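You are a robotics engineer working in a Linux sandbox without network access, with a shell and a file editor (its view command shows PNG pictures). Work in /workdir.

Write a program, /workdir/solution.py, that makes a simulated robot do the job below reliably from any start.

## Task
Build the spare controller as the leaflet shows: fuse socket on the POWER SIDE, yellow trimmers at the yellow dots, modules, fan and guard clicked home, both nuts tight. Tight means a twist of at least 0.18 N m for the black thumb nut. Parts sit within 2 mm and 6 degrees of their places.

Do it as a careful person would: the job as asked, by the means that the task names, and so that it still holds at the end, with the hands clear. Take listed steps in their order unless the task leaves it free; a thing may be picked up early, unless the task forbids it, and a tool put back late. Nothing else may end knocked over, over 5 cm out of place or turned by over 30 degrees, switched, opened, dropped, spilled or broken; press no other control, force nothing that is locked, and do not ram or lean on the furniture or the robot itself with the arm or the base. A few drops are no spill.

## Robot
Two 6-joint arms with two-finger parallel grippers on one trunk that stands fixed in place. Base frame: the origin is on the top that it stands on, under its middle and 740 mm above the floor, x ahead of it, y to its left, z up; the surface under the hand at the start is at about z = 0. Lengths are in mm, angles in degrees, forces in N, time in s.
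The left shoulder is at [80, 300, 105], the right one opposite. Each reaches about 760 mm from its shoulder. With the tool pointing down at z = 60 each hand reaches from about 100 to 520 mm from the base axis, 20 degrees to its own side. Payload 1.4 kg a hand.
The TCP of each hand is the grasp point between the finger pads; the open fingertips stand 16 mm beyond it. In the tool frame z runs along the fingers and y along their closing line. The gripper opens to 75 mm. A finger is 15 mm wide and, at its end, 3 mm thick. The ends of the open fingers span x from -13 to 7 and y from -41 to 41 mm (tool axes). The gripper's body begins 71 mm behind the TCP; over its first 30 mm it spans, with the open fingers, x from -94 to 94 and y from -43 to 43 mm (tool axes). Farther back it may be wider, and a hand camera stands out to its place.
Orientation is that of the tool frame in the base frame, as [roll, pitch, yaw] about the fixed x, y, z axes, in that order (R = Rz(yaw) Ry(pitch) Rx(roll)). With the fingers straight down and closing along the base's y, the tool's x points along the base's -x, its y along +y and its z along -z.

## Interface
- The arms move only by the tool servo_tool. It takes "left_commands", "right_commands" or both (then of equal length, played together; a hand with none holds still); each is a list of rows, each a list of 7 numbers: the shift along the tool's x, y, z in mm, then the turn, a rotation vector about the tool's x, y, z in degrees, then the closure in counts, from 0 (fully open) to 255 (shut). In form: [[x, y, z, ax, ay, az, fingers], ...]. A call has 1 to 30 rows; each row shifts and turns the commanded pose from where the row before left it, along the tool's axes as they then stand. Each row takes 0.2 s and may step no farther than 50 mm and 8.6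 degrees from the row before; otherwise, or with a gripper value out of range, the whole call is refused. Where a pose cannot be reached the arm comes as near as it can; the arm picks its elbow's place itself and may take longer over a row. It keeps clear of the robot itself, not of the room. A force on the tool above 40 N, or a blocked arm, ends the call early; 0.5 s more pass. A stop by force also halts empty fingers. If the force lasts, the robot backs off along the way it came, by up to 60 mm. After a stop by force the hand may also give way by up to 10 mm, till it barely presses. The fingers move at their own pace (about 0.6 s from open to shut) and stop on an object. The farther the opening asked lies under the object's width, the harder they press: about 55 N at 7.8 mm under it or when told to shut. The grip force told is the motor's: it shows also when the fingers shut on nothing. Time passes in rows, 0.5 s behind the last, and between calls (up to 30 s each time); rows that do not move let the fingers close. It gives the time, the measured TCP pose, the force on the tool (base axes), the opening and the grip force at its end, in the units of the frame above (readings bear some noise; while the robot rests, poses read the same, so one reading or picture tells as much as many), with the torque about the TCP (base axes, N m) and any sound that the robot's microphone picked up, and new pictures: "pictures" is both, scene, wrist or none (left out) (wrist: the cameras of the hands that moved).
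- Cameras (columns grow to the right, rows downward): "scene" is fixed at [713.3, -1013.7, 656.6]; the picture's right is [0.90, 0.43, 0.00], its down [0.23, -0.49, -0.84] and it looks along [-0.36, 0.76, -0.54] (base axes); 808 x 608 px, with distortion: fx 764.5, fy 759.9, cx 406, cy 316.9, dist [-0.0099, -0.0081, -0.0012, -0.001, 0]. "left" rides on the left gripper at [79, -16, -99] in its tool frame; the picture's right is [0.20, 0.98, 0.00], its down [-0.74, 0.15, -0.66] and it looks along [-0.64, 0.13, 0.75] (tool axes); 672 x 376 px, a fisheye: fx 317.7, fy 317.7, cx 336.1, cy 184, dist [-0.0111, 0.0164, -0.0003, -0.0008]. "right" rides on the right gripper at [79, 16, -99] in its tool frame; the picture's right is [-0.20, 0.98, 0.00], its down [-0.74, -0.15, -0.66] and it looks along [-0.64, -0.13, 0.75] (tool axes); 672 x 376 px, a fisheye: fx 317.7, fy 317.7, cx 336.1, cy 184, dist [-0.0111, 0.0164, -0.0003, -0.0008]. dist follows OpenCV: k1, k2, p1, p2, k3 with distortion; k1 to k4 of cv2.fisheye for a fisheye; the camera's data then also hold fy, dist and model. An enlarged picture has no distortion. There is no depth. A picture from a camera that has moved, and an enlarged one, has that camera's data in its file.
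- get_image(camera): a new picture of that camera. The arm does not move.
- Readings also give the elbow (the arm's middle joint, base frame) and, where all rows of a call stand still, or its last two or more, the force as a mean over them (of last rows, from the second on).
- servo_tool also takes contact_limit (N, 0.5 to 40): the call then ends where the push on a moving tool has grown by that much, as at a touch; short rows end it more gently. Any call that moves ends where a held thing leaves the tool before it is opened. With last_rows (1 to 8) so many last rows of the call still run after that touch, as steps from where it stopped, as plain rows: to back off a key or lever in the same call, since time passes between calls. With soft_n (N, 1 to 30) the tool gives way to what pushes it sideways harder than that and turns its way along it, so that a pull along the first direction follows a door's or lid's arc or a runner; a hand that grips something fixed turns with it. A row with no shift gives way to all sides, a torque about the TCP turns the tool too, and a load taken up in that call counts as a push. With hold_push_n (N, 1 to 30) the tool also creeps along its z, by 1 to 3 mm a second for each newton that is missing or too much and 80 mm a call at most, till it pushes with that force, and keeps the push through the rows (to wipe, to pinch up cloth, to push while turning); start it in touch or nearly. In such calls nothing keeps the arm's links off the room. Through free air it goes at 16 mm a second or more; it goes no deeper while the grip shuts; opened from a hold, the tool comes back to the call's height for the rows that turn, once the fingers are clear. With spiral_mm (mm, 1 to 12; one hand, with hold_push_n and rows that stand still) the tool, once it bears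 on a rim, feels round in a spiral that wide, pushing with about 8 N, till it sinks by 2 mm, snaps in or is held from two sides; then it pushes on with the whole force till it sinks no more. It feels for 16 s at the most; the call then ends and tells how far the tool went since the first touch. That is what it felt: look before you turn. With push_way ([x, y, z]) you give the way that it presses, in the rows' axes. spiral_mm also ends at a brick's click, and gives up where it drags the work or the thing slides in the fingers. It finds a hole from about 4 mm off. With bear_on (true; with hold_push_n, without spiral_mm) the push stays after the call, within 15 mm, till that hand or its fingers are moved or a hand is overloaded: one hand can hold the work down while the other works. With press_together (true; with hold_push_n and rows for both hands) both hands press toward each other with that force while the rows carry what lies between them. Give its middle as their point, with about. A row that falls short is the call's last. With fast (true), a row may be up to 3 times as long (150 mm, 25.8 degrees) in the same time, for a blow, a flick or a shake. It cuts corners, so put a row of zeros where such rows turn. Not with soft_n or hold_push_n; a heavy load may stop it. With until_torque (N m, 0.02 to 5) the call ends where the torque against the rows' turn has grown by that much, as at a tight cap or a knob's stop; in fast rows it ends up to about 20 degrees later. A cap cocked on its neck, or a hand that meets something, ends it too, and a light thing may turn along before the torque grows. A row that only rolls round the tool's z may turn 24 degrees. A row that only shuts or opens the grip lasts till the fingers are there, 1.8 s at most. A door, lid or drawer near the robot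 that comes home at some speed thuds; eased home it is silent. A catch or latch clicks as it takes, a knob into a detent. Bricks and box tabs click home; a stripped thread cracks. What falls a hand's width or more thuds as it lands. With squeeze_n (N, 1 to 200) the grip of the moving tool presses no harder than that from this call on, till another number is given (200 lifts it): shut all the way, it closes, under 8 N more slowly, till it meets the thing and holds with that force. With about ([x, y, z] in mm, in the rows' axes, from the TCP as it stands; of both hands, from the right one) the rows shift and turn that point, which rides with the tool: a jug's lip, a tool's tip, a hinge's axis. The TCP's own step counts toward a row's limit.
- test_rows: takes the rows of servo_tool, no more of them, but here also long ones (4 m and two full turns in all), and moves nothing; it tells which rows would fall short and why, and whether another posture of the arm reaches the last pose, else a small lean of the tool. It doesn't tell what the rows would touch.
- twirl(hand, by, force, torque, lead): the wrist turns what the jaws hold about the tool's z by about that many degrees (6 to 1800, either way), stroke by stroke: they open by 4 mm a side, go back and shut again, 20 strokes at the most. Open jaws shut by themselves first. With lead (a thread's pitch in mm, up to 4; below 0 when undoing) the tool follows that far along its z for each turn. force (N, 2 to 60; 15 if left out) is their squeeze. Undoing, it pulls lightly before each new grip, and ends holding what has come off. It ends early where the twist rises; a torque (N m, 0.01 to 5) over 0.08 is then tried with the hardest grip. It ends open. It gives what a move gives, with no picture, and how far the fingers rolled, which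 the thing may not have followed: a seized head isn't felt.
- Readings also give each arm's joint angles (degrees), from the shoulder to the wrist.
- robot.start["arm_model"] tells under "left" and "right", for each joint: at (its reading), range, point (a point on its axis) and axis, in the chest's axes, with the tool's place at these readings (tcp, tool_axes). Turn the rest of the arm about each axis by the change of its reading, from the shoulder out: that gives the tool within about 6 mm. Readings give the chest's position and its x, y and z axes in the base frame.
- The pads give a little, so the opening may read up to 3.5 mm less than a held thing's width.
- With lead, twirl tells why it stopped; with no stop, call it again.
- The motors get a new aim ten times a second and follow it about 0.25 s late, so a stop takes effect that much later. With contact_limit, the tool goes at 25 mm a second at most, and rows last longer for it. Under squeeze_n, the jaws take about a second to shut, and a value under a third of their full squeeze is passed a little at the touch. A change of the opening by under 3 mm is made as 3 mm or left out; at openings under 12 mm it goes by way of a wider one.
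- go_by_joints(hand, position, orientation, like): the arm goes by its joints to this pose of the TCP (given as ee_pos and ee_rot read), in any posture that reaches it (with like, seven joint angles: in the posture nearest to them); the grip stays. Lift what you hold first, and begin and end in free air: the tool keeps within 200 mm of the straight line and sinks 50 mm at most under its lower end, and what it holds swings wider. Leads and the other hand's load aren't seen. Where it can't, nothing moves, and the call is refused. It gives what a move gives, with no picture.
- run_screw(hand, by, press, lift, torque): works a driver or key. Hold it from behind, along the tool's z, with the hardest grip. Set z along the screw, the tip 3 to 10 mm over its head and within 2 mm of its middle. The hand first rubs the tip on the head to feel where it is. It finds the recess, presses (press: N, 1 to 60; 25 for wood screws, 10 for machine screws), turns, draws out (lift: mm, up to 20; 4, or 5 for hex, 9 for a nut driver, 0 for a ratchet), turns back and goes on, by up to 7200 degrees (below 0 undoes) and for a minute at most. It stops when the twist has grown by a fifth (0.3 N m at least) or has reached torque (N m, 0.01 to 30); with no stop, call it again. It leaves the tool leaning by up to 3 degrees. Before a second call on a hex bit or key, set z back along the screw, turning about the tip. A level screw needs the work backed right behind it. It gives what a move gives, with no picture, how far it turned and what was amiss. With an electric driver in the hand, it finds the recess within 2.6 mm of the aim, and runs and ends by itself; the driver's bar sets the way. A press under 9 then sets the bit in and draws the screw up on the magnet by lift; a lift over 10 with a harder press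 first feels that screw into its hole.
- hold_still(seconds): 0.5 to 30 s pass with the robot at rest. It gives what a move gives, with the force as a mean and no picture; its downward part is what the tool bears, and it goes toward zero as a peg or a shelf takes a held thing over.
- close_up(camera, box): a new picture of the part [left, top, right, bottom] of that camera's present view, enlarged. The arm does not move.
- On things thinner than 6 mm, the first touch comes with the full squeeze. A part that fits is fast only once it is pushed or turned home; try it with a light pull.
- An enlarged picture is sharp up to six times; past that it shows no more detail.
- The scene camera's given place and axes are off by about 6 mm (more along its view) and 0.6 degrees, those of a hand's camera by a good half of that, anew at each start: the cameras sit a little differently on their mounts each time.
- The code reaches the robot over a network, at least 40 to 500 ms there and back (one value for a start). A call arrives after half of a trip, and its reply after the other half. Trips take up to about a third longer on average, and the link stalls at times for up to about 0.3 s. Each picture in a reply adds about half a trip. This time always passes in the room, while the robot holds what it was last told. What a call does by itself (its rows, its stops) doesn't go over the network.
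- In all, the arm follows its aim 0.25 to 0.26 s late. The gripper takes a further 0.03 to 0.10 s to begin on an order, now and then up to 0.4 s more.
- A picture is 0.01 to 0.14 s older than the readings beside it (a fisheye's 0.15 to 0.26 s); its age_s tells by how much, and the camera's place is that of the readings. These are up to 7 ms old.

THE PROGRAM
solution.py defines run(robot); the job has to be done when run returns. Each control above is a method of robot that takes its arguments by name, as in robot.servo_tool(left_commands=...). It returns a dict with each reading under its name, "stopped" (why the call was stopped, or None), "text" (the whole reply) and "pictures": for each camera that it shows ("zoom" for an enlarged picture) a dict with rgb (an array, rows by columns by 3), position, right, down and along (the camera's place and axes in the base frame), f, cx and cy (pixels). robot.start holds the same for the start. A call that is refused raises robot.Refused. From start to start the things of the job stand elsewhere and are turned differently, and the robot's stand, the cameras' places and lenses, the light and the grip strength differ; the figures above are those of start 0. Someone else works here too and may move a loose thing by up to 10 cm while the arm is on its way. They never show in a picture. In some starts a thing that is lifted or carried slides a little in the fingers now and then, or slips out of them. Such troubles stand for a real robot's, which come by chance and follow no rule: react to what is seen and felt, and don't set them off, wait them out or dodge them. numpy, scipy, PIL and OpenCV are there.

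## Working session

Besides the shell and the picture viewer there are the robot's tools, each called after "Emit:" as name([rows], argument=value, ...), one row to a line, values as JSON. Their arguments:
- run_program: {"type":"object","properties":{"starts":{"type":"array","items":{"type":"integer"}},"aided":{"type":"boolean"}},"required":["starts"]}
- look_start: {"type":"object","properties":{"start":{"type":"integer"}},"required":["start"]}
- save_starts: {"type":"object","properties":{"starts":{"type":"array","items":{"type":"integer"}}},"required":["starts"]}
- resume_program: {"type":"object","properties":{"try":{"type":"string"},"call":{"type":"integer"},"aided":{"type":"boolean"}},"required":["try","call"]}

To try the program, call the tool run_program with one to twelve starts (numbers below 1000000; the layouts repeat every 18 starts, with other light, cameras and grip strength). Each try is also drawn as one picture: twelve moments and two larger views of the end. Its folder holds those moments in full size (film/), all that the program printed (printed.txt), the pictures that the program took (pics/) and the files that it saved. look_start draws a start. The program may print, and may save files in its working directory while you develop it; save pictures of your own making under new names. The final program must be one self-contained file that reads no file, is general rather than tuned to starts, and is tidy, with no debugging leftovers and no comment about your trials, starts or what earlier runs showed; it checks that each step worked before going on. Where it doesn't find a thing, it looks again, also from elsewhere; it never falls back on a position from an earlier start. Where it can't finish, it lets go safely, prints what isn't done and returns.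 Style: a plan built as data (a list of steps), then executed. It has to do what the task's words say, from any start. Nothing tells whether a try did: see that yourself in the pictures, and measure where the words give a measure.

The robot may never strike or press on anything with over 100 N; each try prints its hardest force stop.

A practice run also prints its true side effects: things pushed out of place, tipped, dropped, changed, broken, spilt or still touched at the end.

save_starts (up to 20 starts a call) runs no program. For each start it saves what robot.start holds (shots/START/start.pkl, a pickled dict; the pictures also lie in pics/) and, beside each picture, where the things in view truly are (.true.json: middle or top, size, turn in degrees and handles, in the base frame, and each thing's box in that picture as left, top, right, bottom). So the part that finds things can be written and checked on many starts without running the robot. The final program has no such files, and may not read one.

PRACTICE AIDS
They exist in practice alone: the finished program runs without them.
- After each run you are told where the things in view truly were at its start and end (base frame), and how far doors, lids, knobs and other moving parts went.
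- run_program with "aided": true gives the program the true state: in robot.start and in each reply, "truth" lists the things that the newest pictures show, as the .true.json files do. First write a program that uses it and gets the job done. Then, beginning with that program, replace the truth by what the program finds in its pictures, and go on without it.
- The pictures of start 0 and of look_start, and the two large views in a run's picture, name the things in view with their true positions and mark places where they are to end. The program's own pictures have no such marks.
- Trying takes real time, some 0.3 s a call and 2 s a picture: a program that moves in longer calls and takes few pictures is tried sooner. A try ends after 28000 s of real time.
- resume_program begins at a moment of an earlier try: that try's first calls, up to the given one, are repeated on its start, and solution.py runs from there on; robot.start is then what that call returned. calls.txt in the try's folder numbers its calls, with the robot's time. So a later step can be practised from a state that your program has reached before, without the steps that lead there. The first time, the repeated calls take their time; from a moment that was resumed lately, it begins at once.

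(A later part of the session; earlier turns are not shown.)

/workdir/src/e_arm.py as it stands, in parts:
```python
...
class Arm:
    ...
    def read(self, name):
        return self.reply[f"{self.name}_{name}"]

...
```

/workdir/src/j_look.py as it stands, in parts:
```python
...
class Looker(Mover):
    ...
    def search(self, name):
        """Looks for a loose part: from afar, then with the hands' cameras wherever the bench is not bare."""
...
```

View /workdir/tmp/a.png

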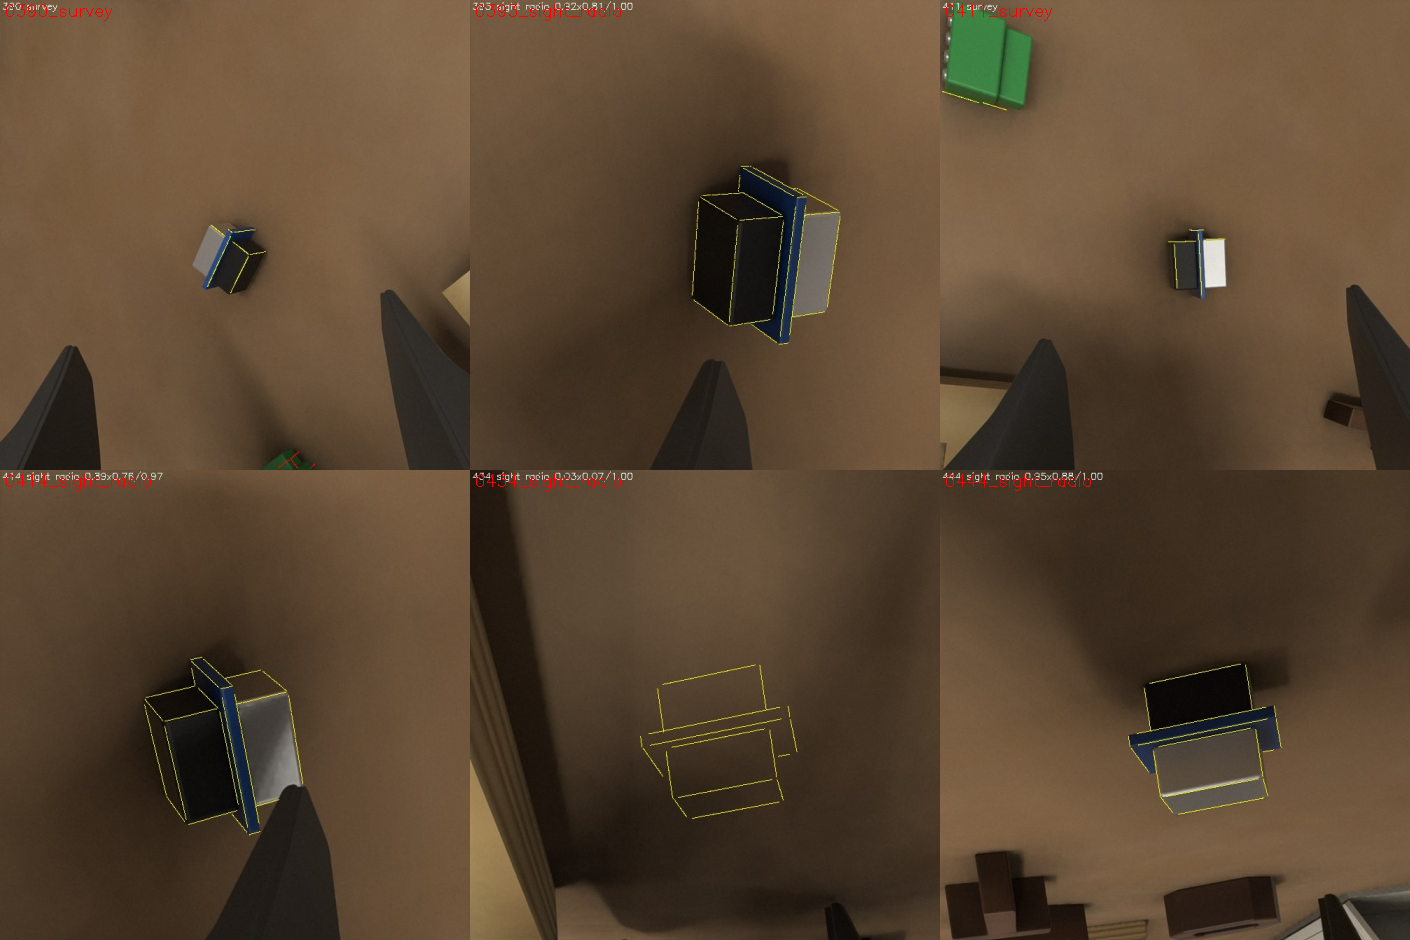

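```bash
cd /workdir; cat > tmp/rr.py <<'EOF'
import sys,re
run,a,b=sys.argv[1],int(sys.argv[2]),int(sys.argv[3])
for blk in open(f'/workdir/runs/{run}/replies.txt').read().split('--- ')[1:]:
    n=int(blk.split()[0])
    if a<=n<=b and 'close_up' not in blk[:30]:
        head=blk.split('\n')[0]; h='left' if 'left' in head else 'right'
        g=lambda k:(re.search(h+'_'+k+r': (.*)',blk) or [0,''])[1].replace(' ','')
        x=[l for l in blk.split('\n')[1:] if not re.match(r'(time_s|(left|right)_[a-z_ ]+:|chest|(left|right) joints allow)',l) and l.strip()]
        print(n,head.split()[1][:5],re.sub(r".*commands': |'|push_way.*",'',head)[:22] if 'servo' in head else '',g('ee_pos'),g('joint angles'),g('ft_force'),g('gripper_width'),' '.join(x)[:90])
EOF
python3 tmp/rr.py 034_start8 429 495
```

```text
429 servo 3} [658.4,-388.9,115.2] [-19.7,43.5,0.0,70.1,22.6,61.0,100.0] [1.7,-0.4,0.6] 75.0 
430 go_by  [658.5,-389.4,115.6] [-19.8,43.5,0.0,70.1,22.5,61.1,100.1] [0.0,-0.8,0.3] 75.0 
432 servo 13} [721.5,-376.6,98.9] [-3.2,65.7,0.0,23.3,38.8,107.7,15.6] [-2.6,-0.3,0.1] 31.6 
433 go_by  [714.5,-376.6,75.5] [-3.3,65.9,0.0,26.5,38.9,107.7,15.6] [-12.1,0.0,-3.5] 31.6 
435 servo 1} [694.9,-375.5,20.0] [-3.3,67.9,0.0,30.9,40.4,107.7,15.6] [7.4,-0.5,-0.7] 31.6 
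436 servo 1} [702.8,-376.2,45.0] [-3.3,66.2,0.0,30.4,39.2,107.7,15.6] [-2.4,-0.4,-0.1] 39.6 
437 go_by  [703.6,-376.3,45.4] [-3.3,66.3,0.0,30.1,39.2,107.7,15.6] [1.1,-0.2,0.5] 39.6 
438 servo 6} [700.5,-375.3,75.9] [-3.2,64.5,0.0,27.3,42.7,107.6,15.6] [4.8,-0.6,0.2] 39.6 
439 servo 12} [683.5,-378.3,104.7] [-15.3,56.8,0.0,39.3,49.0,73.7,97.7] [5.8,-2.4,0.7] 74.6 
440 go_by  [682.8,-377.1,98.7] [-15.2,56.9,0.0,40.3,48.5,73.8,97.6] [-1.4,0.9,-0.5] 74.6 
442 servo 14} [719.3,-379.0,76.1] [-3.3,64.9,0.0,29.4,35.1,108.4,15.4] [3.3,0.1,0.7] 39.6 
443 go_by  [718.2,-379.1,75.3] [-3.3,64.6,0.0,30.2,34.9,108.4,15.4] [-3.3,0.6,-0.7] 39.6 
445 servo 5} [728.7,-378.0,58.9] [-3.3,68.0,0.0,27.8,32.9,107.8,15.5] [-10.0,0.8,-1.4] 32.6 
446 servo 2} [723.1,-378.8,39.2] [-3.4,69.0,0.0,28.6,33.8,107.6,15.5] [-10.0,1.2,-1.6] 32.6 
447 servo 1} [721.7,-378.8,34.1] [-3.4,68.7,0.0,30.0,33.1,107.6,15.9] [-21.5,1.8,-1.3] 32.6 
448 servo 1} [721.6,-378.8,34.2] [-3.4,68.7,0.0,30.0,33.1,107.7,15.7] [-19.7,2.1,-1.9] 32.8 
449 servo 6} [723.0,-378.5,33.2] [-3.3,69.3,0.0,29.3,33.0,107.8,15.6] [-2.3,-0.3,0.3] 32.6 stops so far: 1, the hardest at 40 N stopped in row 5 (right hand): the force on the tool 
450 servo 1} [724.8,-378.7,35.5] [-3.4,69.4,0.0,28.7,32.9,107.8,15.6] [4.6,-0.8,-0.5] 32.6 stops so far: 1, the hardest at 40 N
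451 servo 1} [725.1,-378.7,35.1] [-3.3,69.1,0.0,29.6,32.2,107.8,15.6] [4.4,0.6,1.0] 40.6 stops so far: 1, the hardest at 40 N
452 go_by  [724.9,-378.1,39.7] [-3.3,68.3,0.0,30.4,31.8,107.9,15.6] [-5.8,0.5,-0.5] 40.6 stops so far: 1, the hardest at 40 N
453 servo 7} [712.2,-377.8,32.7] [-3.3,67.6,0.0,31.3,35.1,107.8,15.7] [4.6,-0.5,0.5] 40.6 stops so far: 2, the hardest at 40 N stopped in row 7 (right hand): the force on the tool 
454 servo 1} [711.9,-377.6,29.8] [-3.3,68.0,0.0,31.0,35.3,107.8,15.7] [6.3,-0.2,0.9] 40.6 stops so far: 2, the hardest at 40 N
455 servo 1} [712.8,-377.9,34.5] [-3.3,67.4,0.0,31.4,35.0,107.8,15.7] [5.1,-0.2,0.6] 48.6 stops so far: 2, the hardest at 40 N
456 go_by  [711.8,-377.8,34.6] [-3.3,67.0,0.0,32.1,34.7,107.8,15.7] [-2.8,0.7,-0.8] 48.6 stops so far: 2, the hardest at 40 N
457 servo 7} [701.3,-376.8,36.6] [-3.3,66.8,0.0,30.5,39.2,107.8,15.7] [-16.9,0.6,-6.0] 48.6 stops so far: 2, the hardest at 40 N
458 servo 20} [690.3,-376.8,52.4] [-7.2,63.5,0.0,31.9,43.6,95.9,27.9] [6.1,-1.0,1.7] 74.6 stops so far: 3, the hardest at 40 N stopped in row 9 (right hand): the force on the tool 
459 servo 1} [688.4,-376.0,43.6] [-7.2,64.2,0.0,31.9,44.0,95.9,27.9] [7.3,-0.5,0.7] 74.6 stops so far: 3, the hardest at 40 N
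460 servo 1} [687.8,-375.9,41.7] [-7.2,64.2,0.0,32.3,43.8,95.9,27.9] [6.2,-0.4,1.5] 74.6 stops so far: 3, the hardest at 40 N
461 go_by  [687.5,-375.9,40.0] [-7.2,64.0,0.0,32.9,43.4,95.9,27.9] [-2.2,0.9,0.4] 74.6 stops so far: 3, the hardest at 40 N
462 servo 7} [687.1,-375.9,78.2] [-7.2,62.4,0.0,28.3,47.5,95.8,27.9] [0.1,-0.2,-0.4] 74.6 stops so far: 3, the hardest at 40 N
463 servo 11} [680.9,-392.1,107.2] [-18.6,53.4,0.0,50.1,38.8,64.2,104.0] [4.8,-1.4,-0.5] 74.6 stops so far: 3, the hardest at 40 N
464 go_by  [680.6,-391.1,108.9] [-18.5,53.3,0.0,49.9,39.2,64.2,104.0] [0.5,-0.4,0.1] 74.6 stops so far: 3, the hardest at 40 N
466 servo 15} [721.3,-381.4,76.2] [-3.7,66.6,0.0,25.9,36.9,107.3,15.9] [1.4,-0.5,0.2] 39.6 stops so far: 3, the hardest at 40 N
467 go_by  [716.0,-380.6,52.0] [-3.7,67.1,0.0,28.9,36.2,107.3,15.9] [4.0,0.2,-1.0] 39.6 stops so far: 3, the hardest at 40 N
469 servo 2} [730.5,-380.8,74.3] [-3.2,67.3,0.0,26.6,33.2,108.7,14.9] [5.4,-0.3,-0.4] 31.6 stops so far: 3, the hardest at 40 N
470 go_by  [729.5,-382.2,71.3] [-3.4,67.5,0.0,26.7,33.4,108.6,14.9] [3.7,-0.6,0.3] 31.6 stops so far: 3, the hardest at 40 N
472 servo 7} [729.5,-378.3,53.2] [-3.0,68.4,0.0,28.2,32.0,108.9,15.0] [6.4,-0.2,0.0] 25.6 stops so far: 3, the hardest at 40 N
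473 servo 1} [730.4,-377.7,60.8] [-3.0,67.4,0.0,29.1,31.4,108.9,15.0] [-2.6,0.0,-0.3] 25.6 stops so far: 3, the hardest at 40 N
474 servo 1} [730.9,-378.8,63.6] [-3.0,67.3,0.0,28.8,31.4,108.9,14.9] [-4.1,0.4,-1.0] 25.6 stops so far: 3, the hardest at 40 N
475 servo 1} [733.4,-378.1,79.1] [-3.0,66.6,0.0,27.7,31.6,108.9,15.0] [-4.8,0.7,-0.1] 25.6 stops so far: 3, the hardest at 40 N
476 servo 5} [732.1,-377.8,46.9] [-3.0,66.5,0.0,34.3,26.4,108.9,15.0] [5.2,-0.4,0.4] 25.6 stops so far: 3, the hardest at 40 N
477 servo 1} [733.1,-379.0,51.2] [-3.0,65.7,0.0,35.4,25.3,109.0,14.8] [-1.0,0.1,-0.7] 25.6 stops so far: 3, the hardest at 40 N
478 servo 1} [733.3,-379.2,50.9] [-3.0,65.8,0.0,35.4,25.2,109.0,14.7] [4.3,-0.3,1.1] 0.0 stops so far: 3, the hardest at 40 N
479 servo 1} [733.2,-379.2,50.9] [-3.0,65.8,0.0,35.4,25.2,109.0,14.7] [4.7,-0.1,0.2] 0.0 stops so far: 3, the hardest at 40 N
480 servo 1} [733.3,-379.1,50.8] [-3.0,65.8,0.0,35.5,25.2,109.0,14.7] [4.3,-0.4,-0.2] 13.0 stops so far: 3, the hardest at 40 N
481 go_by  [733.7,-379.7,52.9] [-3.1,65.5,0.0,35.8,24.8,109.1,14.7] [-3.1,-0.6,-1.0] 13.0 stops so far: 3, the hardest at 40 N
482 servo 6} [731.5,-378.9,91.9] [-3.0,65.9,0.0,26.5,33.1,109.1,14.7] [-2.7,0.2,0.6] 13.0 stops so far: 3, the hardest at 40 N
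483 servo 14} [700.7,-376.5,100.5] [-13.1,54.2,0.0,47.0,40.3,79.5,110.8] [5.2,0.2,0.3] 75.0 stops so far: 3, the hardest at 40 N
484 go_by  [700.6,-376.0,104.7] [-13.0,54.1,0.0,46.3,41.0,79.6,110.7] [-3.3,0.1,-0.7] 75.0 stops so far: 3, the hardest at 40 N
486 servo 13} [717.0,-375.0,90.6] [-2.6,61.7,0.0,33.3,33.3,110.3,17.3] [-6.4,0.0,-0.4] 31.6 stops so far: 3, the hardest at 40 N
487 go_by  [717.1,-375.9,94.4] [-2.7,62.0,0.0,31.9,34.4,110.2,17.4] [-4.9,0.3,-0.7] 31.6 stops so far: 3, the hardest at 40 N
489 servo 7} [716.6,-374.4,45.5] [-2.7,67.9,0.0,28.7,36.0,109.9,17.9] [4.0,-0.3,1.5] 25.5 stops so far: 3, the hardest at 40 N
490 servo 2} [715.7,-376.2,45.3] [-2.9,67.2,0.0,30.3,35.2,109.7,17.7] [7.0,0.1,1.0] 25.6 stops so far: 3, the hardest at 40 N
491 servo 4} [715.8,-373.7,49.7] [-2.6,66.3,0.0,31.1,34.8,109.7,17.8] [-5.7,-0.1,-1.4] 25.6 stops so far: 3, the hardest at 40 N
492 servo 2} [716.4,-375.3,47.8] [-2.8,66.9,0.0,30.5,34.9,109.8,18.0] [1.0,-0.7,0.4] 25.6 stops so far: 3, the hardest at 40 N
493 servo 5} [716.0,-375.4,32.3] [-2.8,66.3,0.0,35.1,31.1,109.9,18.0] [-1.5,0.7,1.5] 25.5 stops so far: 3, the hardest at 40 N
494 servo 3} [715.0,-375.2,31.9] [-2.7,66.0,0.0,35.7,30.9,109.9,18.0] [-3.6,0.3,-0.5] 25.6 stops so far: 3, the hardest at 40 N
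495 servo 1} [715.7,-375.1,33.2] [-2.8,66.1,0.0,35.2,31.2,109.8,17.8] [-4.2,0.0,-0.6] 0.0 stops so far: 3, the hardest at 40 N
```

```bash
cd /workdir; ls; wc -l src/*.py
```

```text
dev
pics
runs
shots
solution.py
src
start0
tmp
    85 src/a_head.py
   147 src/b_shape.py
   144 src/c_parts.py
   360 src/d_view.py
   266 src/e_arm.py
   174 src/f_bench.py
    32 src/g_calibration.py
   246 src/h_plan.py
    77 src/i_move.py
   200 src/j_look.py
   116 src/k_handle.py
   217 src/l_fit.py
   141 src/m_job.py
  2205 total
```

```bash
cd /workdir; cat src/a_head.py src/b_shape.py src/c_parts.py
```

```text
"""Builds the spare controller as its leaflet shows.

Every part is found by fitting a model of it to the pictures. A planner chains grasps and
stopovers until a part can be set on its seat from above. Lengths are in mm, angles in degrees.
"""
import itertools
import re
from contextlib import suppress
from dataclasses import dataclass
from functools import cache, cached_property

import cv2
import numpy as np
from scipy.optimize import least_squares
from scipy.spatial.transform import Rotation

# ---------------------------------------------------------------- poses

UP = np.array([0.0, 0.0, 1.0])
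inv = np.linalg.inv
norm = np.linalg.norm


def pose(shift=(0, 0, 0), turn=(0, 0, 0)):
    """A 4 x 4 pose from a shift and a rotation vector."""
    matrix = np.eye(4)
    matrix[:3, :3] = cv2.Rodrigues(np.radians(np.asarray(turn, float)))[0]
    matrix[:3, 3] = shift
    return matrix


def spin(x=0, y=0, z=0):
    return pose(turn=(x, y, z))


def moved(frame, shift):
    """The same pose, shifted along the outer axes."""
    return pose(shift) @ frame


def placed(frame, point):
    """The same attitude at another point."""
    return moved(frame, np.asarray(point) - frame[:3, 3])


def turn_of(frame):
    return np.degrees(Rotation.from_matrix(frame[:3, :3]).as_rotvec())


def heading(vector):
    return np.degrees(np.arctan2(vector[1], vector[0]))


def upright(frame):
    """The level pose with the same place and heading."""
    return pose(frame[:3, 3], (0, 0, heading(frame[:3, 0])))


def angle_between(a, b):
    return np.degrees(np.arctan2(norm(np.cross(a, b)), np.dot(a, b)))


def carry(frame, points):
    """Points, given in a frame or a stack of frames, in the outer axes."""
    points = np.asarray(points, float)
    if frame.ndim == 2:
        return points @ frame[:3, :3].T + frame[:3, 3]
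    return points @ frame[:, :3, :3].transpose(0, 2, 1) + frame[:, None, :3, 3]


def offset(frame, target):
    """Shift and turn, in the outer axes, that take a frame to a target."""
    return np.r_[target[:3, 3] - frame[:3, 3], turn_of(target @ inv(frame))]


def nudged(frame, step):
    """The inverse of offset."""
    return placed(spin(*step[3:]) @ frame, frame[:3, 3] + step[:3])


def aligning(a, b):
    """The least turn that lays direction a along direction b."""
    axis = np.cross(a, b)
    return spin(*axis / (norm(axis) + 1e-12) * angle_between(a, b))


# ---------------------------------------------------------------- shapes

# Each paint's hue and its spread, and the ranges of its saturation and of its brightness over the bench's.
PAINTS = {
    "bench": (-50, 2, 0.22, 0.42, -0.8, 0.1),
    "wood": (-68, 2, 0.22, 0.5, 0.33, 1.2),
    "paper": (-60, 10, 0.03, 0.17, -0.1, 1.5),
    "black": (-40, 15, -0.12, 0.14, -3.0, -0.3),
    "metal": (-40, 10, -0.1, 0.12, -0.6, 1.5),
    "white": (-40, 10, -0.05, 0.08, 0.0, 1.5),
    "blue": (154, 4, 0.3, 0.7, -0.7, 0.7),
    "board": (212, 3, 0.25, 1.2, -1.2, 0.4),
    "green": (226, 9, 0.45, 1.4, -1.2, 0.5),
    "red": (-8, 4, 0.55, 1.6, -1.2, 0.5),
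    "purple": (53, 7, 0.28, 1.1, -1.4, 0.6),
    "navy": (123, 6, 0.3, 1.1, -1.2, 0.6),
    "yellow": (-79, 3, 0.55, 1.5, -0.8, 0.7),
    "any": (0, 1e3, -9, 9, -9, 9),
    "other": (0, 1e3, -9, 9, -9, 9),
}
PAINT = {name: number for number, name in enumerate(PAINTS)}
ANY = PAINT["any"]


@dataclass
class Solid:
    """A convex body between two outlines, each counter-clockwise as seen from the top."""
    foot: np.ndarray
    top: np.ndarray
    paint: str
    rounding: float = 0.0


def prism(outline, z, paint, rounding=0.0):
    foot, top = (np.c_[outline, np.full(len(outline), height)] for height in z)
    return Solid(foot, top, paint, rounding)


def span(half, middle=0.0):
    return middle - half, middle + half


def box(x, y, z, paint, rounding=0.0):
    return prism([(x[0], y[0]), (x[1], y[0]), (x[1], y[1]), (x[0], y[1])], z, paint, rounding)


def rod(x, y, radius, z, paint, sides=12, start=0.0):
    angles = np.radians(start + np.arange(sides) * 360 / sides)
    return prism(np.c_[x + radius * np.cos(angles), y + radius * np.sin(angles)], z, paint)


def dot(x, y, radius, z, paint, sides=12):
    """A round mark or hole in a face at height z."""
    return rod(x, y, radius, (z - 0.05, z + 0.02), paint, sides)


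def walls(x, y, thick, z, paint):
    return [box(x, (y[0], y[0] + thick), z, paint), box(x, (y[1] - thick, y[1]), z, paint),
            box((x[0], x[0] + thick), y, z, paint), box((x[1] - thick, x[1]), y, z, paint)]


def shifted(frame, solid):
    return Solid(carry(frame, solid.foot), carry(frame, solid.top), solid.paint)


class Shape:
    """Painted convex solids, with their faces as planes and their edges as segments."""

    def __init__(self, solids):
        self.solids = solids
        normals, points, paints, first, edges, sides, rounding = [], [], [], [], [], [], []
        for solid in solids:
            count, start = len(solid.foot), len(normals)
            first.append(start)
            for i in range(count):
                j = (i + 1) % count
                normals.append(np.cross(solid.top[j] - solid.foot[i], solid.top[i] - solid.foot[j]))
                points.append((solid.top[i] + solid.top[j] + solid.foot[i] + solid.foot[j]) / 4)
                edges += [(solid.foot[i], solid.foot[j]), (solid.top[i], solid.top[j]),
                          (solid.foot[j], solid.top[j])]
                sides += [(start + i, start + count), (start + i, start + count + 1),
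                          (start + i, start + j)]
            for ring, sign in ((solid.foot, -1), (solid.top, 1)):
                normals.append(sign * np.cross(ring, np.roll(ring, -1, 0)).sum(0))
                points.append(ring.mean(0))
            paints += [PAINT[solid.paint]] * (count + 2)
            rounding += [solid.rounding] * 3 * count
        self.normals = np.array(normals) / norm(normals, axis=1)[:, None]
        self.levels = (self.normals * points).sum(1)
        self.paints, self.first = np.array(paints), np.array(first + [len(normals)])
        self.edges, self.sides, self.rounding = np.array(edges), np.array(sides), np.array(rounding)
        corners = [np.r_[solid.foot, solid.top] for solid in solids]
        self.bounds = np.array([(points.min(0), points.max(0)) for points in corners])
        self.corners = np.concatenate(corners)
        self.middle = (self.corners.min(0) + self.corners.max(0)) / 2
        self.radius = norm(self.corners - self.middle, axis=1).max()

    def cast(self, eye, rays):
        """For unit rays from the eye: how far each goes, and the face that it meets (or -1)."""
        depth, face = np.full(len(rays), np.inf), np.full(len(rays), -1)
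        middles = self.bounds.mean(1) - eye
        reach = (middles ** 2).sum(1) - (np.ptp(self.bounds, axis=1) ** 2).sum(1) / 4
        near = (middles @ rays.T) ** 2 >= reach[:, None]
        gaps = self.levels - self.normals @ eye
        for start, end, aimed in zip(self.first, self.first[1:], near):
            aimed = np.flatnonzero(aimed)
            slope = rays[aimed] @ self.normals[start:end].T + 1e-12
            cut = gaps[start:end] / slope
            entries = np.where(slope < 0, cut, -np.inf)
            entry = entries.max(1)
            hit = (entry < np.where(slope > 0, cut, np.inf).min(1)) & (entry > 0)
            hit &= entry < depth[aimed]
            depth[aimed[hit]], face[aimed[hit]] = entry[hit], start + entries[hit].argmax(1)
        return depth, face

    def skin(self, pitch):
        """Points no farther apart than the pitch all over the faces, and the normal at each."""
        points, faces = [], []
        for solid, first in zip(self.solids, self.first):
            count = len(solid.foot)
            for i in range(count):
                j = (i + 1) % count
                patches = [(i, solid.foot[i], solid.foot[j], solid.top[i], solid.top[j])]
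                if i < count // 2 - 1:
                    patches += [(count + k, ring[i], ring[j], ring[-1 - i], ring[-1 - j])
                                for k, ring in enumerate((solid.foot, solid.top))]
                for face, a, b, c, d in patches:
                    u, v = (np.linspace(0, 1, int(np.ceil(norm(sides, axis=1).max() / pitch)) + 1)[:, None]
                            for sides in ([b - a, d - c], [c - a, d - b]))
                    near, far = a + u * (b - a), c + u * (d - c)
                    points += list((near + v[:, None] * (far - near)).reshape(-1, 3))
                    faces += [first + face] * len(u) * len(v)
        return np.array(points), self.normals[faces]

    def edge_points(self, edge, share, eye):
        """Points along edges, where their rounding shows them to the eye."""
        start, end = self.edges[edge, 0], self.edges[edge, 1]
        points = start + (end - start) * share[:, None]
        normals = self.normals[self.sides[edge]]
        outward = normals.sum(1)
        across = np.cross(end - start, points - eye)
        across *= np.sign((across * outward).sum(1))[:, None]
        facing = (normals * (eye - points)[:, None]).sum(2) > 0
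        shown = np.where(facing.all(1)[:, None], outward, across)
        shown /= norm(shown, axis=1)[:, None] + 1e-9
        return points + self.rounding[edge, None] * (shown - outward)


# ---------------------------------------------------------------- the kit

STUD_X, STUD_TOP, RIM, POST_TOP, BOARD_TOP, SOCKET_TOP, HOOD_TOP = 68, 66, 15.5, 9.6, 1.6, 8.2, 34.7
DRIVER_SOCKETS = [(26 * column, 27) for column in range(-2, 3)]
RADIO_SOCKET, TERMINAL_SOCKET, FUSE_SOCKET = (46, -32), (0, -35), (-46, -33)


def socket(middle, half_x, half_y, paint="black"):
    return walls(span(half_x + 2.64, middle[0]), span(half_y + 2.62, middle[1]), 2.23,
                 (BOARD_TOP, SOCKET_TOP), paint)


def both(x):
    return -x, x


BASE = Shape([
    box(span(83), span(53), (0, 3), "blue"), *walls(span(83), span(53), 3, (0, RIM), "blue"),
    box(span(105), span(12), (0, 3.2), "blue"),
    *[rod(x, y, 5, (3, POST_TOP), "blue") for x in (-70, 0, 70) for y in both(40)],
    *[rod(x, 0, 4.6, (3, 6.2), "metal") for x in both(95)],
    *[rod(x, 0, 2.45, z, paint, 8) for x in both(STUD_X)
      for z, paint in (((3, 55), "any"), ((55, STUD_TOP), "metal"))]])
BOARD = Shape([
    box(span(78), span(48), (0, BOARD_TOP), "board"),
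    *[wall for middle in DRIVER_SOCKETS for wall in socket(middle, 6, 8.5)],
    *socket(RADIO_SOCKET, 9, 6), *socket(TERMINAL_SOCKET, 10, 4, "green"), *socket(FUSE_SOCKET, 8, 2),
    *[dot(x, 10.9, 2.7, BOARD_TOP, "yellow", 8) for x, _ in DRIVER_SOCKETS],
    *[dot(x, 0, 3.2, BOARD_TOP, "any") for x in both(STUD_X)],
    box(span(7, 38), span(7, -7), (BOARD_TOP, 2.8), "black"),
    *[rod(x, -8, 3.5, z, paint) for x in (-34, -46)
      for z, paint in (((BOARD_TOP, 9.4), "black"), ((9.4, 9.6), "metal"))],
    box(span(15), span(6.9, -8), (BOARD_TOP, 3.6), "metal"),
    *[box(span(0.78, x), span(6.9, -8), (BOARD_TOP, 19.4), "metal") for x in np.linspace(-14.25, 14.25, 7)]])
DRIVER = Shape([
    box(span(6.1), span(8.5), (0, 9), "black", 0.6), box(span(8.1), span(11.05), (9, 11), "purple", 0.2),
    box(span(6.95), span(7.08, 3), (11, 14), "metal"),
    *[box(span(0.75, x), span(7.08, 3), (11, 24.1), "metal") for x in np.linspace(-6.2, 6.2, 5)],
    box(span(3.55), span(2.6, -8), (11, 14.9), "yellow", 0.5)])
RADIO = Shape([
    box(span(9), span(6), (0, 9), "black", 1.0), box(span(12.5), span(8), (9, 11.1), "navy", 0.3),
    box(span(9), span(6.2), (11.1, 20.1), "metal", 0.8)])
TERMINAL = Shape([
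    box(span(10), span(4), (0, 7.7), "green", 1.0), box(span(11), span(6.5), (7.7, 21.7), "green", 1.0),
    *[rod(x, 0, 1.75, (21.7, 22.2), "any", 8) for x in (-7.5, -2.5, 2.5, 7.5)]])
FUSE = Shape([box(span(8), span(2.05), (0, 7.7), "red", 0.7), box(span(9.5), span(3.5), (7.7, 20.7), "red", 0.7)])
HOOD = Shape([
    box(span(83), span(53), (0, HOOD_TOP), "blue"), *walls(span(28.3), span(28.3), 2.9, (HOOD_TOP, 44.4), "blue"),
    dot(0, 0, 22, HOOD_TOP, "black", 24), *[dot(x, 0, 3.3, HOOD_TOP, "any") for x in both(STUD_X)]])
FAN = Shape([
    prism([(-22, -25), (22, -25), (25, -22), (25, 22), (22, 25), (-22, 25), (-25, 22), (-25, -22)],
          (0, 19.2), "black"), dot(0, 0, 9.2, 19.2, "white", 16)])
GUARD = Shape([
    box(span(28), span(28), (0, 9.5), "white"),
    *[box(span(4.37, 11.22 * x), span(4.37, 11.22 * y), (9.45, 9.52), "any")
      for x, y in itertools.product((-1.5, -0.5, 0.5, 1.5), repeat=2)]])
LOBE = np.array([(10.82, -4.48), (13.2, -1), (13.2, 1), (10.82, 4.48)])
NUT = Shape([
    *[shifted(spin(z=turn), prism(np.r_[LOBE, -LOBE], (3.9, 14.8), "black")) for turn in np.arange(22.5, 180, 45)],
    rod(0, 0, 6, (0, 3.9), "any", 8), dot(0, 0, 4.3, 14.8, "metal"), dot(0, 0, 2.8, 14.83, "any")])
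TRAY, RAIL = (Shape([box(span(x), span(y), (0, 11.9), "any"), box(span(x), span(y), (11.9, 12), "wood")])
              for x, y in ((95, 55), (45, 6)))
LEAFLET = Shape([shifted(spin(x=63), box(span(210), (0, 297), (-2, 0), "paper"))])
# The room that the leaflet's stand and the wall behind it take up.
BACKDROP = Shape([box(span(210), (10 * step, 195), (0, 20 * step + 15), "other") for step in range(14)]
                 + [box(span(3000), (200, 600), (0, 1000), "other")])


@dataclass
class Pinch:
    """Where the fingers may close on a part: their axis, and the box that the fingertips keep to."""
    axis: int
    x: tuple
    y: tuple
    z: tuple


@dataclass(eq=False)
class Kind:
    """A kind of part. Its frame stands at the middle of its underside, as it is when fitted."""
    name: str
    shape: Shape
    key: str                # the paint by which it is spotted
    symmetry: int = 1       # how often it looks the same in a full turn
    count: int = 1
    pinches: tuple = ()
    lying: tuple = ()       # how else than upright it may be laid down
    fallen: tuple = ()      # how else it may come to rest
    lean: float = 0.0       # how far from upright it may be let go, and still stand
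    floor: float = None     # the height at which other things may lie in it or on it

    @property
    def rests(self):
        return [np.eye(4), *self.lying]

    @property
    def turns(self):
        return [spin(z=360 * step / self.symmetry) for step in range(self.symmetry)]

    def resting(self, attitude, point, level=0.0):
        """Its pose in this attitude, with its middle over a point and its foot on a level."""
        frame = placed(attitude, (0, 0, 0))
        middle, corners = carry(frame, self.shape.middle), carry(frame, self.shape.corners)
        return moved(frame, (*(point[:2] - middle[:2]), level - corners[:, 2].min()))

    def attitudes(self, step):
        """Every way in which it may rest, turned in such steps."""
        return [spin(z=yaw) @ rest for number, rest in enumerate([*self.rests, *self.fallen])
                for yaw in np.arange(0, 360 / (1 if number else self.symmetry), step)]

    def apart(self, a, b):
        """The angle between two of its poses, as far as they can be told apart."""
        return min(norm(turn_of(inv(a) @ b @ turn)) for turn in self.turns)


ON_FLANK, ON_END_OR_HEAD = (spin(x=90),), (spin(y=90), spin(x=180))
KINDS = {kind.name: kind for kind in [
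    Kind("base", BASE, "blue", 2, floor=3),
    Kind("leaflet", LEAFLET, "paper"),
    Kind("tray", TRAY, "wood", 2, floor=8),
    Kind("rail", RAIL, "wood", 2, count=2),
    Kind("board", BOARD, "board", floor=BOARD_TOP, pinches=(
        Pinch(0, span(15), span(6, -8), (4.5, 19)), Pinch(1, span(6), span(6.9, -8), (4.5, 19)))),
    Kind("driver", DRIVER, "purple", count=5, lying=(spin(y=94), spin(y=-94)),
         fallen=(spin(x=94), spin(x=-94), spin(x=180)), lean=10, pinches=(
        Pinch(0, span(7), span(5.5, 3), (13, 24)), Pinch(1, span(4.5), span(7.1, 3), (16.5, 27)),
        Pinch(1, span(5), span(11), (4, 16)), Pinch(2, span(4.5), span(5.5, 3), (0, 24.1)))),
    Kind("radio", RADIO, "navy", 2, lying=ON_FLANK, fallen=ON_END_OR_HEAD, lean=8, pinches=(
        Pinch(0, span(9), span(4.5), (12.8, 23)), Pinch(1, span(5.5), span(6.2), (12.8, 22)),
        Pinch(0, span(12.5), span(5), (4, 16)), Pinch(2, span(5.5), span(4.5), (0, 20.1)))),
    Kind("terminal block", TERMINAL, "green", 2, lying=ON_FLANK, fallen=ON_END_OR_HEAD, lean=6, pinches=(
        Pinch(0, span(11), span(4), (11, 20)), Pinch(1, span(5.5), span(6.5), (10.5, 20)),
        Pinch(2, span(5.5), span(4), (0, 22)))),
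    Kind("fuse", FUSE, "red", 2, lying=ON_FLANK, fallen=ON_END_OR_HEAD, lean=6, pinches=(
        Pinch(0, span(9.5), span(2.3), (10.5, 19)), Pinch(1, span(5.5), span(3.5), (10, 19)),
        Pinch(2, span(5.5), span(2.3), (0, 20.7)))),
    Kind("hood", HOOD, "blue", 2, floor=HOOD_TOP, pinches=(
        Pinch(0, span(28.3), span(9), (36.5, 44)), Pinch(1, span(9), span(28.3), (36.5, 44)))),
    Kind("fan", FAN, "black", 4, pinches=(Pinch(0, span(25), span(9), (11.5, 19)),)),
    Kind("guard", GUARD, "white", 4, pinches=(Pinch(0, span(28), span(9), (2, 9.5)),)),
    Kind("nut", NUT, "black", 8, count=2, pinches=(Pinch(0, span(12.4), span(6), (4, 14)),)),
]}
```

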